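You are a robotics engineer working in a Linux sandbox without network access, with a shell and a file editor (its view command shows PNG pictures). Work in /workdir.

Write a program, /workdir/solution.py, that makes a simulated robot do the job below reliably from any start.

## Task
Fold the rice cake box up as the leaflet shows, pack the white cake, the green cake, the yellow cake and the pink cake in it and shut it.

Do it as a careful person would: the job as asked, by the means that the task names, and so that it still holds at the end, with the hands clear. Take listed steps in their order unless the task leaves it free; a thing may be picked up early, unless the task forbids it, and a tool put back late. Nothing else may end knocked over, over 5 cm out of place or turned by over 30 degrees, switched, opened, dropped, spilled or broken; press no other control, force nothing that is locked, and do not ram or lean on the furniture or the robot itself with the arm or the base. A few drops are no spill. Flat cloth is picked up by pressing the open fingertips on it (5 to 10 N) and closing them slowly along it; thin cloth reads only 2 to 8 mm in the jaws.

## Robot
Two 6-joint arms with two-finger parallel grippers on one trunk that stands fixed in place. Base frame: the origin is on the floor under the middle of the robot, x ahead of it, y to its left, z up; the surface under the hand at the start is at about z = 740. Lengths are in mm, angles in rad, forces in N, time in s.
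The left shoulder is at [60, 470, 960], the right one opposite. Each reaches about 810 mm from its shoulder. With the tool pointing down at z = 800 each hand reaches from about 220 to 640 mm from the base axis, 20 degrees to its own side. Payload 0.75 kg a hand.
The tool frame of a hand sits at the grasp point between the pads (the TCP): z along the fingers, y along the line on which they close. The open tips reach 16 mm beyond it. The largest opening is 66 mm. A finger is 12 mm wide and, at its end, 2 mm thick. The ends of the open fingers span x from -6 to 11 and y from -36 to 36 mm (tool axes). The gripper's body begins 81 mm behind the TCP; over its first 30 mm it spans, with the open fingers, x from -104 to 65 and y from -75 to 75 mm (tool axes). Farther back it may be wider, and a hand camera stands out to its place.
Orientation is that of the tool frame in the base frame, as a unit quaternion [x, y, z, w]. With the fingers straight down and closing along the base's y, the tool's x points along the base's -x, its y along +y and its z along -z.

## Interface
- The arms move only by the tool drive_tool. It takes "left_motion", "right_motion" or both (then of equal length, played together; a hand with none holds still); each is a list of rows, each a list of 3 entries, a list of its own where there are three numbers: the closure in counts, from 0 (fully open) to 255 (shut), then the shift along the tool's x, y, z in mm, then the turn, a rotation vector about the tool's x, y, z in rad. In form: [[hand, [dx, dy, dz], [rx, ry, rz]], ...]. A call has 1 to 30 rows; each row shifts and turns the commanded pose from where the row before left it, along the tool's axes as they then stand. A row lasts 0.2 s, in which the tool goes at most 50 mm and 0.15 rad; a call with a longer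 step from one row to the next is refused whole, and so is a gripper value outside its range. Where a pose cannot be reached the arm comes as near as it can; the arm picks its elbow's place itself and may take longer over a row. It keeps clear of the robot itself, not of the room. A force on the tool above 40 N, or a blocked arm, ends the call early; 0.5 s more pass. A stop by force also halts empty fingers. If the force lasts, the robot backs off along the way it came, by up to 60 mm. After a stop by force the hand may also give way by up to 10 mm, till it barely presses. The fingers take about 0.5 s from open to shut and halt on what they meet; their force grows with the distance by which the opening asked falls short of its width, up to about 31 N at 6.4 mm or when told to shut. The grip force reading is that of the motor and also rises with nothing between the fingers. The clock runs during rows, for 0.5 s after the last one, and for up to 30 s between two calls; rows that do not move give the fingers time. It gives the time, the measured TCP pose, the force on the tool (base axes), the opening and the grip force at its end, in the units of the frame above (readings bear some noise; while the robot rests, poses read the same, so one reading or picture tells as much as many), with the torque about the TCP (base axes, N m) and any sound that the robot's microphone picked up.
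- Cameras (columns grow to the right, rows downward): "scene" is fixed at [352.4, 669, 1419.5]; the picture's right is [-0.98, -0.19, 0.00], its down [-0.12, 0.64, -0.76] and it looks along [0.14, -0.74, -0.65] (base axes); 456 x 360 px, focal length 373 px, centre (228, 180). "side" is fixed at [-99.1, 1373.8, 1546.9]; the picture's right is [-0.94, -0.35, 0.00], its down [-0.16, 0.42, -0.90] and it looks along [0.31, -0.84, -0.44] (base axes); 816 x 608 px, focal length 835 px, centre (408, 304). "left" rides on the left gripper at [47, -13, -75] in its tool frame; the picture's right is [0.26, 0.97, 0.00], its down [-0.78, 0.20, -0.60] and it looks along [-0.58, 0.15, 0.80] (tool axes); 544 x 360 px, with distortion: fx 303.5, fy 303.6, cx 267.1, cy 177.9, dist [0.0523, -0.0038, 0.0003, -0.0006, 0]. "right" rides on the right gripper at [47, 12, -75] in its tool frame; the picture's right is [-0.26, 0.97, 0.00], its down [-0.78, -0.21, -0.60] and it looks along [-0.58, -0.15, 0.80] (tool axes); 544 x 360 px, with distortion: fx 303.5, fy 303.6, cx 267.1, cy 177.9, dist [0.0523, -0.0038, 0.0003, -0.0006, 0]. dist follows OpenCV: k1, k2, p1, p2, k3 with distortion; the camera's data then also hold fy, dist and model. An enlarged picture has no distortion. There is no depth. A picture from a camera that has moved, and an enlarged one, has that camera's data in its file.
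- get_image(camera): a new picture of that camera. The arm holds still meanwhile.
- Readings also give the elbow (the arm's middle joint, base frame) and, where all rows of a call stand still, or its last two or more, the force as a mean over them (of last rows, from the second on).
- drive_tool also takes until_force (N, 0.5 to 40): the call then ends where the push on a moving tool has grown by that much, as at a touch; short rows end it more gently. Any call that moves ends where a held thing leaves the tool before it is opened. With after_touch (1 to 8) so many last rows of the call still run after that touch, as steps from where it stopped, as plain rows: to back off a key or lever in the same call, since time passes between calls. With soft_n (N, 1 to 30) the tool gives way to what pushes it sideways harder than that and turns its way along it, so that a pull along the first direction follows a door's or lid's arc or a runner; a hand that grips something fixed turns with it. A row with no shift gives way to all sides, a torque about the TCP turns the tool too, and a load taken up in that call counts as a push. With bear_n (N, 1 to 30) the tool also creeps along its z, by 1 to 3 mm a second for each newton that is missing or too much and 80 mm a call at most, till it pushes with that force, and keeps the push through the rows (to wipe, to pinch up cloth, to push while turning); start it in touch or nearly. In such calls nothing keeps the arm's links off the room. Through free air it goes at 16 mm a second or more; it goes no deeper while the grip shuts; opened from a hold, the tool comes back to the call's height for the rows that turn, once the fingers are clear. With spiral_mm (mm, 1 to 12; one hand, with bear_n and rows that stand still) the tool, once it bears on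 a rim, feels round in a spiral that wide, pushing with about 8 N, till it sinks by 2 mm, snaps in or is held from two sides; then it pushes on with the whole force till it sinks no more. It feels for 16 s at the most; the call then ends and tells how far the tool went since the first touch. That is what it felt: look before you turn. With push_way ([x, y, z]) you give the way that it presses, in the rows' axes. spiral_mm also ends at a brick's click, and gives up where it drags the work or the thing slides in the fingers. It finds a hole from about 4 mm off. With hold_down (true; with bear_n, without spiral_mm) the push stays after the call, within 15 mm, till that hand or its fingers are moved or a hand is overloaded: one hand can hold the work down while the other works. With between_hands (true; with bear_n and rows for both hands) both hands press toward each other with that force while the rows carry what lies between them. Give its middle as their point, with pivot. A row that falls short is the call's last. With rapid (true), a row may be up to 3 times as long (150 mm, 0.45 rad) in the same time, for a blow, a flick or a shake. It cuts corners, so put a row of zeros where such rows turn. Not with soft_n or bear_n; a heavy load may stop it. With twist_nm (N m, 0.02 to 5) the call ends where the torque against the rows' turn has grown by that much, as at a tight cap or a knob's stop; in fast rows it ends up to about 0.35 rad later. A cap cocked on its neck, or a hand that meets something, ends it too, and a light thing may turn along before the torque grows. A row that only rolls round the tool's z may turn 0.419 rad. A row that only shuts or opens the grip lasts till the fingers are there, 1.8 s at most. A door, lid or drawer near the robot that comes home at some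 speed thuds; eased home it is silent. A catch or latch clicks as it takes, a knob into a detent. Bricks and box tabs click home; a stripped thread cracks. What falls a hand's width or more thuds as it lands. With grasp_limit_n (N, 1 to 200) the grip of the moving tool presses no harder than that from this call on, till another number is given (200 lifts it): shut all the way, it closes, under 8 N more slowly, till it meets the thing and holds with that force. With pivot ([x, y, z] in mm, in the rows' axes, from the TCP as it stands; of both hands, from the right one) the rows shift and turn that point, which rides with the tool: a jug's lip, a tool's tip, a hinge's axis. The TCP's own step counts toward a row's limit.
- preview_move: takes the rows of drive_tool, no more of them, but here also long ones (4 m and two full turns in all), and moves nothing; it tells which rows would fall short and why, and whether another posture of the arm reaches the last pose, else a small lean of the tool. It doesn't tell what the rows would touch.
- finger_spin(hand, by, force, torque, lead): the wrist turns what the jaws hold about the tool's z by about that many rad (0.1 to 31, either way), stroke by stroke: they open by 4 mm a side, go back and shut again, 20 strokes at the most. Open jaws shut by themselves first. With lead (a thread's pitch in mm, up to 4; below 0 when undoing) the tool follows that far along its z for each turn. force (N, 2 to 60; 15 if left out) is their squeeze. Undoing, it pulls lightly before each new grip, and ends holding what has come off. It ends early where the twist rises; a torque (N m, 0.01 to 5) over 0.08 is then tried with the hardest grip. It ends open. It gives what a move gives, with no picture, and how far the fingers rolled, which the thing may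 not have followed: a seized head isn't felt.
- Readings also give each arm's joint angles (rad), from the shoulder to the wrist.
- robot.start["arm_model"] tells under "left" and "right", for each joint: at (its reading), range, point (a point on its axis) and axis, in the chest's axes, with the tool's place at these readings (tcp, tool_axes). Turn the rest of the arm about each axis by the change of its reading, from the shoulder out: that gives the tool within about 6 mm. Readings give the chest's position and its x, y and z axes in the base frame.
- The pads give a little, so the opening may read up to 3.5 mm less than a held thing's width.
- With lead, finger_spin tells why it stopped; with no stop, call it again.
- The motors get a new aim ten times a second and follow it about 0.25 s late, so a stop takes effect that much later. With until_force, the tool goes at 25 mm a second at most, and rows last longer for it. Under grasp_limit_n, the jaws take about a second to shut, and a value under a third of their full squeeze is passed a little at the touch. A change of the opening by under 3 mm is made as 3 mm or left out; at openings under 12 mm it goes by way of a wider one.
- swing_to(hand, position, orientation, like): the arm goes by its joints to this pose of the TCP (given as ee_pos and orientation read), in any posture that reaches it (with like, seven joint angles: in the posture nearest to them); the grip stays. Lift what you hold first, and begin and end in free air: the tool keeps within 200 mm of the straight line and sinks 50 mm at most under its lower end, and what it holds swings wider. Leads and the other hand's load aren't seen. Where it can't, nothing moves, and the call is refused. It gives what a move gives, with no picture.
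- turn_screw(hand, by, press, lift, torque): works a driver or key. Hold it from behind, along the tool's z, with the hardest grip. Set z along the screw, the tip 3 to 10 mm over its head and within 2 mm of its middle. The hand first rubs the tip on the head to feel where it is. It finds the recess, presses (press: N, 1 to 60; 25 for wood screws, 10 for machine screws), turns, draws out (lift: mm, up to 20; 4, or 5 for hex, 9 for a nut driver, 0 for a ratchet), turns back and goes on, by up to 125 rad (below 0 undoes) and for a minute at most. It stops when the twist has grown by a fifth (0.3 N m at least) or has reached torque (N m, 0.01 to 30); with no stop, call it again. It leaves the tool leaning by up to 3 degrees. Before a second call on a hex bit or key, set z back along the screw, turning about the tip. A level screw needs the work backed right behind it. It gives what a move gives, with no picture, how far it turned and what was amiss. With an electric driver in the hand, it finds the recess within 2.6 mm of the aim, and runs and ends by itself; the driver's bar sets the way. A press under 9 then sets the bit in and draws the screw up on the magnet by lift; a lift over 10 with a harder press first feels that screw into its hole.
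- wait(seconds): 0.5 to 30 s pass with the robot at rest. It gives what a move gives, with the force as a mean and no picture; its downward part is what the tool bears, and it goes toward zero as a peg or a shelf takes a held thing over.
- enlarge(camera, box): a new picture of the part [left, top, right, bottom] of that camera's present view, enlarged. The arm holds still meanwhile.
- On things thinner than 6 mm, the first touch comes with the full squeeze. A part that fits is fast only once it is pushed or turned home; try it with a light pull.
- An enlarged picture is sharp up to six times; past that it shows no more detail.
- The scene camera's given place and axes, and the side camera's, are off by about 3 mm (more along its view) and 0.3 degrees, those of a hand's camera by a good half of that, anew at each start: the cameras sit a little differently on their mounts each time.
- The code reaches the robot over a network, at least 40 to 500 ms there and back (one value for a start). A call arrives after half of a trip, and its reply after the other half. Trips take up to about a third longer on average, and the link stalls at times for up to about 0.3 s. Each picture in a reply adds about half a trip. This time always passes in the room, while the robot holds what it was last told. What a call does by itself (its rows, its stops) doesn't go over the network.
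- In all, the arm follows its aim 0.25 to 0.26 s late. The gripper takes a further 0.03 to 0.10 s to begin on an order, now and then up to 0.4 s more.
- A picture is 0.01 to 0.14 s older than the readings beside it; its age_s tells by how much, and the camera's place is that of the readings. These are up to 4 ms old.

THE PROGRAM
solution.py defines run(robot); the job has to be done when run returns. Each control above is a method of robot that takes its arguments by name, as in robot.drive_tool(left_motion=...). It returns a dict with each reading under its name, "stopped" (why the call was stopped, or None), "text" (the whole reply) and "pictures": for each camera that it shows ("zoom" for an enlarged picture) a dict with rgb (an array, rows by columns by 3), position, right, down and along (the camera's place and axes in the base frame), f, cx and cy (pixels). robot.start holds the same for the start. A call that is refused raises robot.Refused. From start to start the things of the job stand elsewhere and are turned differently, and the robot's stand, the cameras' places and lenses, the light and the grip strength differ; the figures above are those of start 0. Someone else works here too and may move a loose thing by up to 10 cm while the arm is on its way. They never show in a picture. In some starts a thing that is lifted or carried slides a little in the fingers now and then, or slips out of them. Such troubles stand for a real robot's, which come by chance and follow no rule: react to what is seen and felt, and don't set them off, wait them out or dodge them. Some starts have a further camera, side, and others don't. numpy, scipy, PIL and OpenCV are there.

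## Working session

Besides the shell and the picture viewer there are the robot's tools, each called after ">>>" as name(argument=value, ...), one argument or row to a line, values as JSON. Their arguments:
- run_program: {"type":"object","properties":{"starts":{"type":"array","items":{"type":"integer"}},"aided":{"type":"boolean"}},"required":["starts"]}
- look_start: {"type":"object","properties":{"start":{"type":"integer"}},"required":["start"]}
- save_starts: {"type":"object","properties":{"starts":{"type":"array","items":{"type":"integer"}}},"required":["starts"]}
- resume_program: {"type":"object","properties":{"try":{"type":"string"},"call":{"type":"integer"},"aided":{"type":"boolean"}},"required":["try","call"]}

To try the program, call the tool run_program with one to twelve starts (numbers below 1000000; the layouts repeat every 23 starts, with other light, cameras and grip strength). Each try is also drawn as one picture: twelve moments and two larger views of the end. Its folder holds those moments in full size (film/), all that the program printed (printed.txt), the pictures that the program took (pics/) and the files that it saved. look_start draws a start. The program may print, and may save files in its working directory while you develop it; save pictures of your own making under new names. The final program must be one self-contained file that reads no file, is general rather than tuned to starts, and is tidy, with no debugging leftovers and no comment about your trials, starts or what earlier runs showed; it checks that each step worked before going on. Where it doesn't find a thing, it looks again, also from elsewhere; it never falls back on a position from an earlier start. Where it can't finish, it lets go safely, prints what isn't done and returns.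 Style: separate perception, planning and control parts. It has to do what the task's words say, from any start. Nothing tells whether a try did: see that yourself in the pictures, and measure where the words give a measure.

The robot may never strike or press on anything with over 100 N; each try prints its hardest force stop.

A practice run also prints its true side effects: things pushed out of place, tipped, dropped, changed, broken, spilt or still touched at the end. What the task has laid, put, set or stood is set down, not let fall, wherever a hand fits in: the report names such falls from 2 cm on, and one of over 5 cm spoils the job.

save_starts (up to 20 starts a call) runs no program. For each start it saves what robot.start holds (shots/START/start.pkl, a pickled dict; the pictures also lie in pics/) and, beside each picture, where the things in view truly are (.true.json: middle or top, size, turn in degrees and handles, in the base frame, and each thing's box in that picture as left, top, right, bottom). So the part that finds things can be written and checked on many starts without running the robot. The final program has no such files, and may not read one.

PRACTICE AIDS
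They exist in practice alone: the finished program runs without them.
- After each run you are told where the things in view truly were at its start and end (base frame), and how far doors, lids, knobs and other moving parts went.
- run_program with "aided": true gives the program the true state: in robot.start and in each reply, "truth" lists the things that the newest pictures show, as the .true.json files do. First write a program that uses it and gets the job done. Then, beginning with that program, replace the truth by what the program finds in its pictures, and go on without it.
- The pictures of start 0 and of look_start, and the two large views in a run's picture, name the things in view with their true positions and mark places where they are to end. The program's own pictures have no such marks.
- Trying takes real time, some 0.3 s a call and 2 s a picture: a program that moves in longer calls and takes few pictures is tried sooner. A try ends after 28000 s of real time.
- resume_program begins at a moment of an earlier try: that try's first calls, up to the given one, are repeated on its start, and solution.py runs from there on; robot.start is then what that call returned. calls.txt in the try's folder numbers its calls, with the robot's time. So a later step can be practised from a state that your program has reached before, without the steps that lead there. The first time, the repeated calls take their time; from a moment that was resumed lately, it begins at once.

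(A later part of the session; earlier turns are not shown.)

```bash
cd /workdir; cat dev/boxm.py; cat dev/core.py
```

```text
import numpy as np, cv2
from scipy.spatial.transform import Rotation as Rot
CARD=3.0
def _mirror(half): return half+[(u,-v) for u,v in half[::-1]]
def _panels():
    P={}
    def add(name,parent,pivot,axis,poly,inner):
        P[name]=dict(parent=parent,pivot=np.array([*pivot,CARD/2]),axis=np.array([*axis,0.]),poly=np.array(poly,float),inner=set(inner))
    add('base',None,(0,0),(1,0),[(-81.8,86.5),(81.5,86.5),(81.5,-86.5),(-81.8,-86.5)],[0,1,2,3])
    add('front','base',(-81.8,0),(0,1),_mirror([(-130.8,88),(-81.8,88)]),[1,3])
    add('top','front',(-130.8,0),(0,1),_mirror([(-137.9,84.5),(-130.8,84.5)]),[1,3])
    add('inner','top',(-137.9,0),(0,1),_mirror([(-184.5,29.5),(-187.5,31.5),(-187.5,64),(-184.5,66),(-184.5,81.5),(-137.9,84.5)]),[5])
    add('back','base',(81.5,0),(0,-1),_mirror([(81.5,87),(130.7,87)]),[1,3])
    add('lid','back',(130.7,0),(0,-1),_mirror([(130.7,82.4),(283.5,82.4)]),[0,1,2,3])
    add('flap','lid',(283.5,0),(0,-1),_mirror([(283.5,77.2),(324.3,66)]),[3])
    for s,n in((1,'L'),(-1,'R')):
        m=lambda pts:[(u,s*v) for u,v in pts]
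        add('side'+n,'base',(0,s*86.5),(s,0),m([(-78.2,86.5),(-78.2,135.8),(78.2,135.8),(78.2,86.5)]),[0,2,3])
        add('fear'+n,'side'+n,(-78.2,0),(0,1),m([(-78.2,89.7),(-138.2,89.7),(-138.2,123.8),(-118,134),(-78.2,134)]),[4])
        add('bear'+n,'side'+n,(78.2,0),(0,-1),m([(78.2,89.7),(134.5,89.7),(134.5,124),(114.7,134),(78.2,134)]),[4])
        add('wing'+n,'lid',(0,s*82),(s,0),m([(137.3,82),(139,90),(144,98.5),(153,106.5),(166,115),(182,123.6),(260.5,123.6),(276.5,82)]),[7])
    return P
PANELS=_panels(); NAMES=list(PANELS); JOINTS=NAMES[1:]
TRUTH={'front':'front wall','top':'wall top','inner':'inner wall','back':'back wall','lid':'lid','flap':'lid flap','sideL':'left side','sideR':'right side','fearL':'left front ear','fearR':'right front ear','bearL':'left back ear','bearR':'right back ear','wingL':'left lid wing','wingR':'right lid wing'}
def rotv(v): return cv2.Rodrigues(np.asarray(v,float))[0]
def pose4(R,p):
    T=np.eye(4);T[:3,:3]=R;T[:3,3]=p;return T
def box_T(x,y,deg,z=740.): return pose4(rotv([0,0,np.radians(deg)]),[x,y,z])
def tf(T,p): return np.asarray(p,float)@T[:3,:3].T+T[:3,3]
def panel_poses(T,ang):
    out={'base':T}
    for n in JOINTS:
        p=PANELS[n];R=rotv(p['axis']*np.radians(ang.get(n,0.)))
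        out[n]=out[p['parent']]@pose4(R,p['pivot']-R@p['pivot'])
    return out
def chain(n):
    c=[]
    while n!='base': c.append(n);n=PANELS[n]['parent']
    return c
def inside(poly,q):
    a=poly;b=np.roll(poly,-1,0);x=q[:,0:1];y=q[:,1:2]
    dy=b[:,1]-a[:,1];dy=np.where(np.abs(dy)<1e-9,1e-9,dy)
    return (((a[:,1]>y)!=(b[:,1]>y))&(x<a[:,0]+(y-a[:,1])*(b[:,0]-a[:,0])/dy)).sum(1)%2==1
def _samples(step=5.):
    S=[]
    for k,n in enumerate(NAMES):
        poly=PANELS[n]['poly'];area=np.sum(poly[:,0]*np.roll(poly[:,1],-1)-poly[:,1]*np.roll(poly[:,0],-1))
        for i in range(len(poly)):
            if i in PANELS[n]['inner']: continue
            a,b=poly[i],poly[(i+1)%len(poly)];L=np.linalg.norm(b-a)
            if L<6: continue
            t=(b-a)/L;o=np.sign(area)*np.array([t[1],-t[0]]);m=max(1,int(L/step))
            for j in range(m): S.append([k,*(a+t*(1.5+(L-3)*(j+.5)/m)),*t,*o])
    return np.array(S)
SAMPLES=_samples()
class Cam:
    def __init__(s,pic):
        s.rgb=pic['rgb'];s.f=pic['f'];s.fy=pic.get('fy',pic['f']);s.cx=pic['cx'];s.cy=pic['cy'];s.dist=np.array(pic.get('dist',[0]*5),float)
        R=np.column_stack([pic['right'],pic['down'],pic['along']]);u,_,vt=np.linalg.svd(R)
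        s.T=pose4(u@vt,pic['position']);s.T0=s.T.copy()
    def project(s,P,T=None):
        T=s.T if T is None else T
        q=(np.asarray(P,float)-T[:3,3])@T[:3,:3];z=np.maximum(q[...,2],1e-3);x=q[...,0]/z;y=q[...,1]/z
        r2=np.minimum(x*x+y*y,4);k1,k2,p1,p2,k3=s.dist;g=1+k1*r2+k2*r2*r2
        return np.stack([s.cx-.5+s.f*(x*g+2*p1*x*y+p2*(r2+2*x*x)),s.cy-.5+s.fy*(y*g+p1*(r2+2*y*y)+2*p2*x*y)],-1),q[...,2]
def hits(poses,eye,P,own):
    """ray parameter (1 = at P) of every panel hit, inf where missed"""
    out=np.full((len(P),len(NAMES)),np.inf)
    for k,n in enumerate(NAMES):
        Ti=np.linalg.inv(poses[n]);e=tf(Ti,eye);q=tf(Ti,P);d=q-e
        t=(CARD/2-e[2])/np.where(np.abs(d[:,2])<1e-9,1e-9,d[:,2])
        ok=(t>0)&inside(PANELS[n]['poly'],e[:2]+t[:,None]*d[:,:2])&(own!=k)
        out[ok,k]=t[ok]
    return out
def outline(cam,poses):
    """silhouette samples: panel index, local point, world point, tangent, outward, on-table flag"""
    eye=cam.T[:3,3];k=SAMPLES[:,0].astype(int);Ts=np.array([poses[n] for n in NAMES])[k];R=Ts[:,:3,:3]
    loc=np.c_[SAMPLES[:,1:3],np.full(len(k),CARD/2)];P=np.einsum('nij,nj->ni',R,loc)+Ts[:,:3,3]
    t=np.einsum('nij,nj->ni',R[:,:,:2],SAMPLES[:,3:5]);o=np.einsum('nij,nj->ni',R[:,:,:2],SAMPLES[:,5:7]);nz=R[:,:,2]
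    view=eye-P;dist=np.linalg.norm(view,axis=1);view/=dist[:,None]
    up=np.sign(np.sum(view*nz,1));face=np.sum(view*o,1)>0
    dz=np.where(face,-up,up)*CARD/2;loc[:,2]+=dz;P=P+nz*dz[:,None]
    out=np.cross(t,view);out/=np.linalg.norm(out,axis=1)[:,None]+1e-9;out*=np.sign(np.sum(out*o,1))[:,None]
    H=hits(poses,eye,P+out*2.5,k);H0=hits(poses,eye,P-out*1.0,k)
    vis=(H.min(1)>1-2/dist)&(H0.min(1)>1-4/dist)
    table=~np.isfinite(H.min(1))&~np.isfinite(hits(poses,eye,P+out*6,k).min(1))
    gapb=(H.min(1)-1)*dist
    return dict(k=k,loc=loc,P=P,t=t,out=out,vis=vis,table=table,behind=gapb)
def draw(cam,poses,scale=1,img=None,col=(255,0,255)):
    im=cv2.resize(cam.rgb,None,fx=scale,fy=scale,interpolation=cv2.INTER_CUBIC) if img is None else img
    o=outline(cam,poses);px,z=cam.project(o['P'])
    for p,v,tb,zz in zip(px,o['vis'],o['table'],z):
        if v and zz>10 and np.abs(p).max()<3000: cv2.circle(im,(int((p[0]+.5)*scale),int((p[1]+.5)*scale)),1,col if tb else (0,0,255),-1)
    return im
def truth_state(things):
    T={t['name']:t for t in things};b=T['rice cake box']
    ang={n:T['rice cake box '+t]['now'] for n,t in TRUTH.items() if 'rice cake box '+t in T}
    return b['centre'],b['yaw']+90,b['tilt'],ang
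def features(rgb):
    f=cv2.GaussianBlur(rgb.astype('f4'),(0,0),.7)+12
    L=np.log(f);return np.dstack([L[...,0]-L[...,1],np.log(f.mean(2))]).astype('f4')
def fit_flat(cam,T,ang={},ranges=(40,24,12,6,4,3)):
    """camera pose from the card-on-table outline"""
    poses=panel_poses(T,ang);F=features(cam.rgb);Hh,W=F.shape[:2]
    for rg in ranges:
        o=outline(cam,poses);px,z=cam.project(o['P']);n=cam.project(o['P']+o['out'])[0]-px;tt=cam.project(o['P']+o['t'])[0]-px
        tt/=np.linalg.norm(tt,axis=1)[:,None]+1e-9;nn=np.c_[-tt[:,1],tt[:,0]];nn*=np.sign(np.sum(nn*n,1))[:,None]
        ok=o['vis']&o['table']&(z>30)&(px[:,0]>4)&(px[:,0]<W-5)&(px[:,1]>4)&(px[:,1]<Hh-5)
        P,px,nn,tt=o['P'][ok],px[ok],nn[ok],tt[ok]
        if len(P)<10: return None
        w=3 if rg>6 else 2
        s=np.arange(-rg-w,rg+w+.1,1.);prof=0
        for a in(-2,0,2):
            g=(px+tt*a)[:,None]+nn[:,None]*s[None,:,None]
            prof=prof+cv2.remap(F,g[...,0].astype('f4'),g[...,1].astype('f4'),cv2.INTER_LINEAR,borderMode=cv2.BORDER_REPLICATE)/3
        c=np.cumsum(np.pad(prof,((0,0),(1,0),(0,0))),1);m=len(s)
        i=np.arange(w,m-w);a=(c[:,i]-c[:,i-w])/w;b=(c[:,i+w+1]-c[:,i+1])/w
        sc=(a-b)[...,0];sc=np.where((a[...,1]>3.9)&(b[...,1]>3.9),sc,0)
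        sc2=sc*(1-.3*np.abs(s[i])/rg);j=sc2.argmax(1);r=np.arange(len(j));best=sc[r,j]
        j0=np.clip(j,1,len(i)-2);den=sc[r,j0-1]-2*sc[r,j0]+sc[r,j0+1];sub=np.clip(.5*(sc[r,j0-1]-sc[r,j0+1])/np.where(den<-1e-6,den,-1e9),-1,1)
        d=s[i][j]+sub;good=best>.05
        P,tgt,nn=P[good],(px+nn*d[:,None])[good],nn[good]
        if len(P)<10: return None
        for it in range(6):
            res=np.sum((cam.project(P)[0]-tgt)*nn,1);J=np.zeros((len(P),6))
            for a in range(6):
                e=np.zeros(6);e[a]=1e-3 if a>2 else .1
                J[:,a]=(np.sum((cam.project(P,cam.T@pose4(rotv(e[3:]),e[:3]))[0]-tgt)*nn,1)-res)/e[a]
            sg=max(.6,rg/4*(.8**it));wt=1/(1+(res/sg)**2)/sg**2
            D=np.linalg.inv(cam.T0)@cam.T;x0=np.r_[D[:3,3],cv2.Rodrigues(D[:3,:3])[0].ravel()];pw=1/np.array([12,12,12,.08,.08,.08])**2
            Hs=(J.T*wt)@J+np.diag(pw);e=-np.linalg.solve(Hs,(J.T*wt)@res+pw*x0);cam.T=cam.T@pose4(rotv(e[3:]),e[:3])
    return dict(n=len(P),inl=int((np.abs(res)<1.2).sum()),rms=float(np.median(np.abs(res))),cov=np.linalg.inv(Hs))
import numpy as np, cv2, pickle, time
from boxm import *
from kin import IDX
from scipy.spatial.transform import Rotation as Rot
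A=lambda *x: np.array(x,float)
def unit(v): v=np.asarray(v,float); return v/np.linalg.norm(v)
def frame(z,y):
    z=unit(z); y=np.asarray(y,float); y=unit(y-z*(y@z)); return np.column_stack([np.cross(y,z),y,z])
def rot(axis,deg): return rotv(unit(axis)*np.radians(deg))
def logR(R): return Rot.from_matrix(R).as_rotvec()
def inv(T): return pose4(T[:3,:3].T,-T[:3,:3].T@T[:3,3])
def small(x): return pose4(rotv(x[3:]),x[:3])
def about(x,c): R=rotv(x[3:]); return pose4(R,c-R@c+x[:3])
def twists(R,c):
    """world twists [v at origin, w] of shifts along and turns about the axes R through c"""
    return np.vstack([np.c_[R.T,np.zeros((3,3))],np.c_[np.cross(c,R.T),R.T]])
DOWN=frame([0,0,-1],[0,1,0]);TIP=16.
LOG=open('log.txt','a')
def log(*a): print(*[np.round(x,1).tolist() if isinstance(x,np.ndarray) else (round(float(x),2) if isinstance(x,(float,np.floating)) else x) for x in a],file=LOG,flush=True)
class Kin:
    def __init__(s,m,chest):
        s.at=np.array(m['at'])[IDX];s.range=np.array(m['range'])[IDX];s.pt=np.array(m['point'])[IDX]+chest
        s.ax=np.array(m['axis'])[IDX];s.ax/=np.linalg.norm(s.ax,axis=1)[:,None]
        u,_,vt=np.linalg.svd(np.array(m['tool_axes']).T);s.tool=pose4(u@vt,np.array(m['tcp'])+chest)
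    def chain(s,q):
        R=np.eye(3);p=np.zeros(3);pts=np.empty((6,3));axs=np.empty((6,3))
        for i in range(6):
            pts[i]=R@s.pt[i]+p;axs[i]=R@s.ax[i];R=R@rotv(s.ax[i]*(q[i]-s.at[i]));p=pts[i]-R@s.pt[i]
        return pose4(R,p)@s.tool,pts,axs
    def fk(s,q): return s.chain(q)[0]
    def ik(s,T,q,n=30):
        q=np.array(q,float)
        for i in range(n):
            C,p,a=s.chain(q);e=np.r_[T[:3,3]-C[:3,3],200*cv2.Rodrigues(T[:3,:3]@C[:3,:3].T)[0].ravel()];err=np.linalg.norm(e)
            if err<.03: break
            J=np.vstack([np.cross(a,C[:3,3]-p).T,200*a.T]);dq=np.linalg.solve(J.T@J+np.eye(6)*(4+3*err),J.T@e)
            q=np.clip(q+dq*min(1,.4/np.abs(dq).max()),s.range[:,0]+.03,s.range[:,1]-.03)
        return q,err
HANDS=('left','right')
SL={'box':slice(0,6),'ang':slice(6,20),'scene':slice(20,26),'side':slice(26,32)}
for _i,_h in enumerate(HANDS):
    for _j,_k in enumerate(('off','mount','base','local')): SL[_h+_k]=slice(32+24*_i+6*_j,38+24*_i+6*_j)
LOCAL=A(1.2,1.2,1.2,.005,.005,.005)
ANC=np.array([[j in chain(n) for j in JOINTS] for n in NAMES],float)
class Est:
    def __init__(s,kin):
        s.kin=kin;s.x=np.zeros(80);sd=np.zeros(80);s.lastq={}
        sd[SL['box']]=[30,30,.2,.001,.001,.2];sd[SL['ang']]=.002
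        for c in('scene','side'): sd[SL[c]]=[3,3,4,.005,.005,.005]
        for h in HANDS:
            sd[SL[h+'off']]=[.02,.015,.02,.05,.04,.05];sd[SL[h+'mount']]=[1.3,1.3,1.3,.003,.003,.003];sd[SL[h+'base']]=[2,2,2,.004,.004,.002];sd[SL[h+'local']]=LOCAL
        s.P=np.diag(sd**2)
    def box(s):
        b=s.x[:6];return pose4(rotv([b[3],b[4],0])@rotv([0,0,b[5]]),b[:3]+[0,0,740])
    def angles(s): return dict(zip(JOINTS,np.degrees(s.x[SL['ang']])))
    def poses(s): return panel_poses(s.box(),s.angles())
    def reset(s,i,val,sd):
        s.P[i,:]=0;s.P[:,i]=0;s.P[i,i]=sd**2;s.x[i]=val
    def set_box(s,x,y,deg,sd=10,sdeg=3):
        for i,v,d in((0,x,sd),(1,y,sd),(5,np.radians(deg),np.radians(sdeg))): s.reset(i,v,d)
    def loosen(s,mm,deg):
        for i,d in((0,mm),(1,mm),(5,np.radians(deg))): s.P[i,i]+=d*d
    def set_angle(s,n,deg,sd): s.reset(6+JOINTS.index(n),np.radians(deg),np.radians(sd))
    def sd(s,n): i=6+JOINTS.index(n);return np.degrees(np.sqrt(s.P[i,i]))
    def tool(s,h,q):
        K=s.kin[h];return about(s.x[SL[h+'base']],K.pt[1])@K.fk(q+s.x[SL[h+'off']])@small(s.x[SL[h+'local']])
    def joints(s,h,T,q):
        K=s.kin[h];off=s.x[SL[h+'off']];rg=K.range;K.range=rg+off[:,None]
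        q,e=K.ik(inv(about(s.x[SL[h+'base']],K.pt[1]))@T@inv(small(s.x[SL[h+'local']])),q+off);K.range=rg;return q-off,e
    def moved(s,h,q):
        if h in s.lastq:
            rho=np.exp(-np.linalg.norm((q-s.lastq[h])*[1.5,1.5,1.5,.7,.7,.7])/.7);i=SL[h+'local']
            s.x[i]*=rho;s.P[i,:]*=rho;s.P[:,i]*=rho;s.P[i,i]+=np.diag(LOCAL**2*(1-rho**2))
        s.lastq[h]=q
    def place(s,cam):
        """sets cam.T from the state; gives the twists of the camera for every state entry"""
        W=np.zeros((80,6));h=cam.name
        if h in HANDS:
            K=s.kin[h];B=about(s.x[SL[h+'base']],K.pt[1]);T,p,a=K.chain(cam.q+s.x[SL[h+'off']]);T=B@T@small(s.x[SL[h+'local']])
            cam.tool=T;cam.T=T@inv(K.fk(cam.q))@cam.T0@small(s.x[SL[h+'mount']])
            W[SL[h+'off']]=np.c_[np.cross(p,a),a];W[SL[h+'base']]=twists(np.eye(3),K.pt[1]);W[SL[h+'local']]=twists(T[:3,:3],T[:3,3]);W[SL[h+'mount']]=twists(cam.T[:3,:3],cam.T[:3,3])
        else:
            cam.T=cam.T0@small(s.x[SL[h]]);W[SL[h]]=twists(cam.T[:3,:3],cam.T[:3,3])
        return W
    def jacobian(s,cam,W,poses,k,P,nn):
        px=cam.project(P)[0];g=np.stack([np.sum((cam.project(P+e*.1)[0]-px)*nn,1)*10 for e in np.eye(3)],1);G=np.c_[g,np.cross(P,g)]
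        W=-W;W[SL['box']]=twists(np.eye(3),poses['base'][:3,3])
        for i,n in enumerate(JOINTS):
            a=poses[n][:3,:3]@PANELS[n]['axis'];W[6+i]=np.r_[np.cross(tf(poses[n],PANELS[n]['pivot']),a),a]
        J=G@W.T;J[:,SL['ang']]*=ANC[k];return px,J
    def update(s,cams,rounds=7,maxr=45):
        x0=s.x.copy();P0=s.P.copy();P0i=np.linalg.inv(P0);Pc=P0.copy();info={}
        for cam in cams: cam.F=features(cam.rgb)
        for rd in range(rounds):
            ms=[];poses=s.poses();cap=max(2.5,maxr*.55**rd)
            for cam in cams:
                m=s.match(cam,poses,P0,cap)
                if m: ms.append((cam,m))
            if not ms: s.x=x0;return dict(n=0,inl=0,of=0)
            for it in range(4):
                Hs=P0i.copy();b=P0i@(s.x-x0);poses=s.poses();Ts=np.array([poses[n] for n in NAMES]);R=[]
                for cam,m in ms:
                    W=s.place(cam);T=Ts[m['k']];P=np.einsum('nij,nj->ni',T[:,:3,:3],m['loc'])+T[:,:3,3]
                    px,J=s.jacobian(cam,W,poses,m['k'],P,m['nn']);res=np.sum((px-m['tgt'])*m['nn'],1)
                    sg=np.maximum(m['sg'],m['rg']/4*.75**it);wt=m['w']/(1+(res/sg)**2)**2/sg**2*.5
                    Hs+=(J.T*wt)@J;b+=(J.T*wt)@res;R.append(np.abs(res)/m['sg']);cam.match=dict(m,res=res)
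                s.x=s.x-np.linalg.solve(Hs,b)
        for cam in cams: s.place(cam)
        Pn=np.linalg.inv(Hs);s.P=(Pn+Pn.T)/2;R=np.concatenate(R);d=s.x-x0
        return dict(n=len(R),inl=int((R<1.5).sum()),of=sum(m['of'] for c,m in ms),chi=float(np.sqrt(d@P0i@d)))
    def match(s,cam,poses,P0,cap):
        W=s.place(cam);o=outline(cam,poses);Hh,Wd=cam.F.shape[:2]
        px,z=cam.project(o['P']);n=cam.project(o['P']+o['out'])[0]-px;tt=cam.project(o['P']+o['t'])[0]-px;fore=np.linalg.norm(tt,axis=1)
        tt/=fore[:,None]+1e-9;nn=np.c_[-tt[:,1],tt[:,0]];nn*=np.sign(np.sum(nn*n,1))[:,None];scale=cam.f/np.maximum(z,1)
        ok=o['vis']&(o['table']|(o['behind']>8))&(z>30)&(px[:,0]>4)&(px[:,0]<Wd-5)&(px[:,1]>4)&(px[:,1]<Hh-5)&(fore>.25*scale)
        if ok.sum()<5: return None
        k,loc,P,px,nn,tt,tb,scale=[a[ok] for a in(o['k'],o['loc'],o['P'],px,nn,tt,o['table'],scale)]
        _,J=s.jacobian(cam,W,poses,k,P,nn);rg=np.clip(3*np.sqrt(np.einsum('ij,jk,ik->i',J,P0,J))+1.5,2.5,cap);R=int(np.ceil(rg.max()))
        w=3 if cap>6 else 2;t=np.arange(-R-w,R+w+.1);prof=0
        for a in(-2,0,2):
            g=((px+tt*a)[:,None]+nn[:,None]*t[None,:,None]).astype('f4')
            prof=prof+cv2.remap(cam.F,g[...,0],g[...,1],cv2.INTER_LINEAR,borderMode=cv2.BORDER_REPLICATE)/3
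        c=np.cumsum(np.pad(prof,((0,0),(1,0),(0,0))),1);i=np.arange(w,len(t)-w);a=(c[:,i]-c[:,i-w])/w;b=(c[:,i+w+1]-c[:,i+1])/w;t=t[i]
        lit=(a[...,1]>3.9)&(b[...,1]>3.9)
        sc=np.where(tb[:,None],(a-b)[...,0]/.05,np.abs(a-b)[...,1]/.08*((a[...,0]>.02)&(b[...,0]>.02)))*lit
        j=(np.minimum(sc,3+.1*sc)*(1-.35*np.abs(t)/rg[:,None])*(np.abs(t)<=rg[:,None])).argmax(1);r=np.arange(len(j))
        for _ in range(2):
            j=np.clip(j,1,len(t)-2);j=j+np.argmax(np.c_[sc[r,j-1],sc[r,j]+1e-6,sc[r,j+1]],1)-1
        j=np.clip(j,1,len(t)-2);den=sc[r,j-1]-2*sc[r,j]+sc[r,j+1]
        d=t[j]+np.clip(.5*(sc[r,j-1]-sc[r,j+1])/np.where(den<-1e-6,den,-1e9),-1,1);good=sc[r,j]>1
        seen=int(lit[:,len(t)//2].sum())
        if good.sum()<5: return None
        sg=np.hypot(.5,np.where(tb,.3,1.2)*scale)
        return dict(k=k[good],loc=loc[good],nn=nn[good],tgt=(px+nn*d[:,None])[good],rg=rg[good],sg=sg[good],w=np.where(tb,1,.5 if cap<15 else .1)[good],of=seen)
KP=A(43,265,227,10,37,10)*1000
FRIC=A(5,11,10,4,3,6)*1e-3
def sag(K,q): return np.zeros(6)
class Arm:
    def __init__(s,h,bot):
        s.h=h;r=bot.r;s.cmd=pose4(Rot.from_quat(r[h+'_orientation']).as_matrix(),r[h+'_ee_pos']);s.q=np.array(r[h+'_joint angles'])[IDX]
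        s.lead=np.zeros(6);s.bias=np.zeros(6);s.grip=0;s.force=np.zeros(6)
class Bot:
    def __init__(s,robot):
        s.robot=robot;s.r=robot.start;s.n=0;s.shots=[];s.truth=None
        s.kin={h:Kin(robot.start['arm_model'][h],np.array(robot.start['chest position'])) for h in HANDS}
        s.est=Est(s.kin);s.arm={h:Arm(h,s) for h in HANDS}
        s.cams={k:dict({a:b for a,b in v.items() if a!='rgb'},shape=v['rgb'].shape[:2]) for k,v in robot.start['pictures'].items()}
    def __getstate__(s): return {k:({a:b for a,b in v.items() if a!='pictures'} if k=='r' else [] if k=='shots' else v) for k,v in s.__dict__.items() if k!='robot'}
    def mark(s): pickle.dump(s,open(f'state{s.n}.pkl','wb'));log('MARK',s.n,'t',s.r['time_s'])
    def call(s,name,**k):
        r=getattr(s.robot,name)(**k);s.n+=1
        if 'left_ee_pos' in r: s.r=r
        if r.get('truth'): s.truth=r['truth']
        for line in r['text'].split('\n'):
            if 'sound' in line or 'heard' in line or 'short' in line or 'click' in line: log('   >>',s.n,line)
        return r
    def q(s,h): return np.array(s.r[h+'_joint angles'])[IDX]
    def true(s,h):
        q=s.q(h);return s.est.tool(h,q)
    def tip(s,h): return tf(s.true(h),[0,0,TIP])
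    def btip(s,h): return tf(inv(s.est.box()),s.tip(h))
    def aim(s,h):
        T=s.est.tool(h,s.arm[h].q);return tf(T,[0,0,TIP]),T[:3,:3]
    def resync(s,h):
        a=s.arm[h];g=a.grip;s.arm[h]=Arm(h,s);s.arm[h].grip=g
    def drive(s,step=30,turn=.12,hold=0,ff=1.,learn=0,fstep=2.5,**k):
        """waypoints (tip, R, grip) in the true base frame"""
        paths={h:k.pop(h) for h in HANDS if h in k};m=max(len(p) for p in paths.values());seq={h:[] for h in paths}
        cur={h:(*s.aim(h),s.arm[h].grip,np.r_[s.arm[h].force,0,0,0][:6]) for h in paths}
        for i in range(m):
            tg={};n=1
            for h,pth in paths.items():
                w=tuple(pth[min(i,len(pth)-1)])+(None,None,None);p0,R0,g0,f0=cur[h];f=f0 if w[3] is None else np.r_[np.zeros(3)+w[3],0,0,0] if np.size(w[3])<6 else np.array(w[3],float)
                p=p0 if w[0] is None else np.array(w[0],float);R=R0 if w[1] is None else w[1];g=g0 if w[2] is None else w[2]
                rv=logR(R0.T@R);tg[h]=(p,R,g,rv,f);n=max(n,int(np.ceil(np.linalg.norm((f-f0)[:3])/fstep-1e-3)),int(np.ceil(np.linalg.norm(p-p0)/step-1e-3)),int(np.ceil(np.linalg.norm(rv)/turn-1e-3)))
            for h in paths:
                p0,R0,g0,f0=cur[h];p,R,g,rv,f=tg[h]
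                for j in range(1,n+1):
                    Rj=R0@rotv(rv*j/n);seq[h].append((pose4(Rj,p0+(p-p0)*j/n-Rj[:,2]*TIP),int(round(g0+(g-g0)*j/n)),f0+(f-f0)*j/n))
                cur[h]=(p,R,g,f)
        plan={}
        for h in paths:
            a=s.arm[h];q,lead,C=a.q,a.lead,a.cmd;plan[h]=[]
            for T,g,f in seq[h]+seq[h][-1:]*hold:
                qn,e=s.est.joints(h,T,q)
                if e>3: raise RuntimeError(f'unreachable {h} {T[:3,3].round()} {e:.0f} {np.degrees(qn).round()}')
                if np.abs(qn-q).max()>.5: log('!! joint jump',h,np.degrees(q),np.degrees(qn))
                lead=np.clip(lead+(qn-q)*3,-FRIC*ff,FRIC*ff);q=qn;N=s.kin[h].fk(q+lead-a.bias-sag(s.kin[h],q)+s.yielding(h,q).T@f/KP);D=inv(C)@N
                d=D[:3,3];rv=logR(D[:3,:3]);d=d*min(1,49.5/(np.linalg.norm(d)+1e-9));rv=rv*min(1,.149/(np.linalg.norm(rv)+1e-9))
                C=C@pose4(rotv(rv),d);plan[h].append(([g,d.tolist(),rv.tolist()],q,lead,C,f))
        N=len(plan[h]);s.trace=[{h:plan[h][i][1] for h in paths} for i in range(N)]
        for a0 in range(0,N,30):
            r=s.call('drive_tool',**{h+'_motion':[p[0] for p in plan[h][a0:a0+30]] for h in paths},**k)
            for h in paths:
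                a=s.arm[h];row,a.q,a.lead,a.cmd,a.force=plan[h][min(a0+30,N)-1];a.grip=row[0]
                with open('servo.txt','a') as fh: print(int(h=='right'),int(bool(r['stopped'])),int(a0+30>=N),*np.r_[a.q,a.lead,a.bias,a.force,s.q(h),sag(s.kin[h],a.q)].round(5),file=fh)
            if r['stopped']:
                log('STOP',s.n,r['stopped'])
                for h in paths: s.resync(h)
                return r
        for h in paths:
            if learn: s.learn(h,learn)
        return r
    def yielding(s,h,q):
        T,p,a=s.kin[h].chain(q+s.est.x[SL[h+'off']]);return np.r_[np.cross(a,tf(T,[0,0,TIP])-p).T,a.T]
    def learn(s,h,gain):
        a=s.arm[h];a.bias=a.bias+gain*(s.q(h)-a.q)
    def settle(s,hs,gain=.8):
        for h in hs:
            a=s.arm[h];e=s.q(h)-a.q;a.bias=a.bias+gain*e;a.lead=np.where(e*a.lead>0,np.where(np.abs(e)>.004,-a.lead,a.lead),a.lead)
        return s.drive(**{h:[(None,)] for h in hs})
    def swing(s,h,tip,R,q0=None):
        a=s.arm[h];q,e=s.est.joints(h,pose4(R,tip-R[:,2]*TIP),a.q if q0 is None else q0);T=s.kin[h].fk(q)
        r=s.call('swing_to',hand=h,position=T[:3,3].tolist(),orientation=Rot.from_matrix(T[:3,:3]).as_quat().tolist(),like=np.insert(q,2,0).tolist())
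        s.resync(h);return r
    def show(s,h,tag=''):
        p,R=s.aim(h);T=s.true(h);Rb=s.est.box()[:3,:3]
        log(s.n,tag,h[0],'tip',s.btip(h),'err',Rb.T@(s.tip(h)-p),'F',Rb.T@np.array(s.r.get(h+'_mean force',s.r[h+'_wrist_force'])),'gap',s.r[h+'_finger_gap'],'q',np.degrees(s.q(h)).round().astype(int).tolist())
    def picture(s,name,centre=None,half=170):
        if centre is None: pic=s.call('get_image',camera=name)['pictures'][name]
        else:
            c=s.cams[name];d=np.asarray(centre,float)-c['position'];z=d@c['along']
            x=c['cx']+c['f']*(d@c['right'])/z;y=c['cy']+c['f']*(d@c['down'])/z;H,W=c['shape'];w=min(W/2,c['f']*half/z);h=w*H/W
            x=np.clip(x,w,W-w);y=np.clip(y,h,H-h)
            pic=s.call('enlarge',camera=name,box=[int(round(v)) for v in(x-w,y-h,x+w,y+h)])['pictures']['zoom']
        return s.camera(name,pic)
    def camera(s,name,pic):
        cam=Cam(pic);cam.name=name;cam.n=s.n
        if name in HANDS: cam.q=s.q(name);s.est.moved(name,cam.q)
        return cam
    def look(s,*names,half=170,at=(0,0,20),fit=True,tag=''):
        cams=[s.picture(n,None if n in HANDS else tf(s.est.box(),at),half) for n in names]
        pickle.dump(dict(est=s.est,cams=cams,truth=s.truth),open(f'look{s.n}.pkl','wb'))
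        res=s.est.update(cams) if fit else None
        for c in cams:
            s.est.place(c);im=draw(c,s.est.poses()) if fit else c.rgb;cv2.imwrite(f'v{c.n:03d}_{c.name}.png',im[...,::-1])
        b=s.est.x;msg=[s.n,tag,names,res and {k:round(v,1) for k,v in res.items()},'box',A(b[0],b[1],np.degrees(b[5]))] if fit else [s.n,tag]
        if s.truth:
            try:
                c,yaw,tilt,ang=truth_state(s.truth['things'] if isinstance(s.truth,dict) else s.truth);e=s.est.angles()
                msg+=['TRUE',c,yaw,tilt,' '.join(f'{n}={a:.0f}'+(f'({e[n]:.0f})' if fit else '') for n,a in ang.items() if abs(a)>.6 or abs(e[n])>2)]
            except KeyError: pass
        log(*msg);return res
    def W(s,*p): return tf(s.est.box(),p)
    def D(s,*d): return s.est.box()[:3,:3]@A(*d)
def load(robot,path):
    b=pickle.load(open('/workdir/runs/'+path,'rb'));b.robot=robot;b.n=0;return b

def arc(b,hinge,out,pts):
    """points (angle, radius) round a hinge point, box frame -> world"""
    return [b.W(*(A(*hinge)+r*(np.cos(np.radians(t))*A(*out)+np.sin(np.radians(t))*A(0,0,1)))) for t,r in pts]
def hand_spheres(h,grip):
    """x,y,z,r in the tool frame"""
    g=33*(1-grip/255);S=[]
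    for s in(1,-1):
        for d,xs,r in((3,(-3,3),2.5),(12,(-5,5),4),(24,(-6,6),6.5),(38,(-8,8),8.5),(54,(-11,13),10.5),(72,(-14,2,21),11),(88,(-10,14),11)):
            for x in xs: S.append((x,s*(g+d*.078+r-(1.5 if d<20 else .5)),TIP-d,r))
        for y in(20,42,63):
            S+=[(x,s*y,z,12) for x,z in((-8,-89),(12,-89),(-12,-104),(18,-104))]
    S+=[(47,-13 if h=='left' else 13,-75,14),(33,-13 if h=='left' else 13,-85,8),(0,0,-98,24),(-8,0,-128,30),(-8,0,-155,30),(-48,0,-128,16),(0,0,-190,33)]
    S+=[(x,y,z,17) for y in(-9,9) for x,z in((-72,-108),(-90,-116),(-66,-128),(-84,-134))]
    return np.array(S,float)
def body(b,h,q,grip):
    K=b.kin[h];T,p,a=K.chain(q+b.est.x[SL[h+'off']]);S=hand_spheres(h,grip)
    fore=p[2]+(p[4]-p[2])*np.linspace(0,1,9)[:,None]
    return np.r_[tf(T,S[:,:3]),fore],np.r_[S[:,3],np.full(9,33.)]
def box_gap(P,lo,hi):
    d=np.maximum(np.maximum(lo-P,P-hi),0);return np.linalg.norm(d,axis=1)+np.minimum(np.maximum(lo-P,P-hi).max(1),0)
def gaps(b,h,q,grip,oq=None):
    P,r=body(b,h,q,grip);o='left' if h=='right' else 'right';Q,rq=body(b,o,b.arm[o].q if oq is None else oq,b.arm[o].grip)
    return dict(stand=(box_gap(P,A(-400,-600,793),A(180,600,833))-r).min(),table=(P[:,2]-740-r)[r>6].min(),arm=(np.linalg.norm(P[:,None]-Q[None],axis=2)-r[:,None]-rq[None]).min())
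def solve(b,h,tip,R):
    K=b.kin[h];T=pose4(R,tip-R[:,2]*TIP);w=tip-R[:,2]*216;d=w-K.pt[1];best=None
    q1=np.arctan2(d[1],d[0])*K.ax[0][2]
    for q6 in(-2,0,2):
        for q4 in(0,-1,1):
            q,e=b.est.joints(h,T,A(q1,.5,1.4,q4,.9,q6))
            if e<1:
                c=abs(q[3])+(q[4]<0)*1+.1*abs(q[5]-b.arm[h].q[5])
                if best is None or c<best[0]: best=(c,q)
                break
    if best is None: raise RuntimeError(f'no posture {h} {tip.round()}')
    return best[1]
def travel(b,learn=.6,lift=0,**goals):
    """joint-space move; goals: hand=(tip,R,grip)"""
    qs={h:solve(b,h,g[0],g[1]) for h,g in goals.items()};n=max(int(np.abs(qs[h]-b.arm[h].q).max()/.1)+1 for h in goals);P={}
    for h,g in goals.items():
        P[h]=[]
        for t in np.linspace(0,1,n+1)[1:]:
            T=b.est.tool(h,b.arm[h].q+(qs[h]-b.arm[h].q)*t);p=tf(T,[0,0,TIP]);p0=b.aim(h)[0]
            p[2]=max(p[2],p0[2]+(g[0][2]-p0[2])*t+lift*np.sin(np.pi*t)**.6);P[h].append((p,T[:3,:3],g[2] if len(g)>2 else None))
    return b.drive(step=45,turn=.14,learn=learn,**P)

def tip_for(b,p,R,grip,side):
    """centre of the tips when the inner edge of finger `side` (+1/-1 along tool y) is at p"""
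    return p-R[:,1]*side*33*(1-grip/255)
def polar(b,t,out,rad=0,tan=0):
    t=np.radians(t);o=A(*out);z=A(0,0,1);return b.D(*(rad*(np.cos(t)*o+np.sin(t)*z)+tan*(np.cos(t)*z-np.sin(t)*o)))
```

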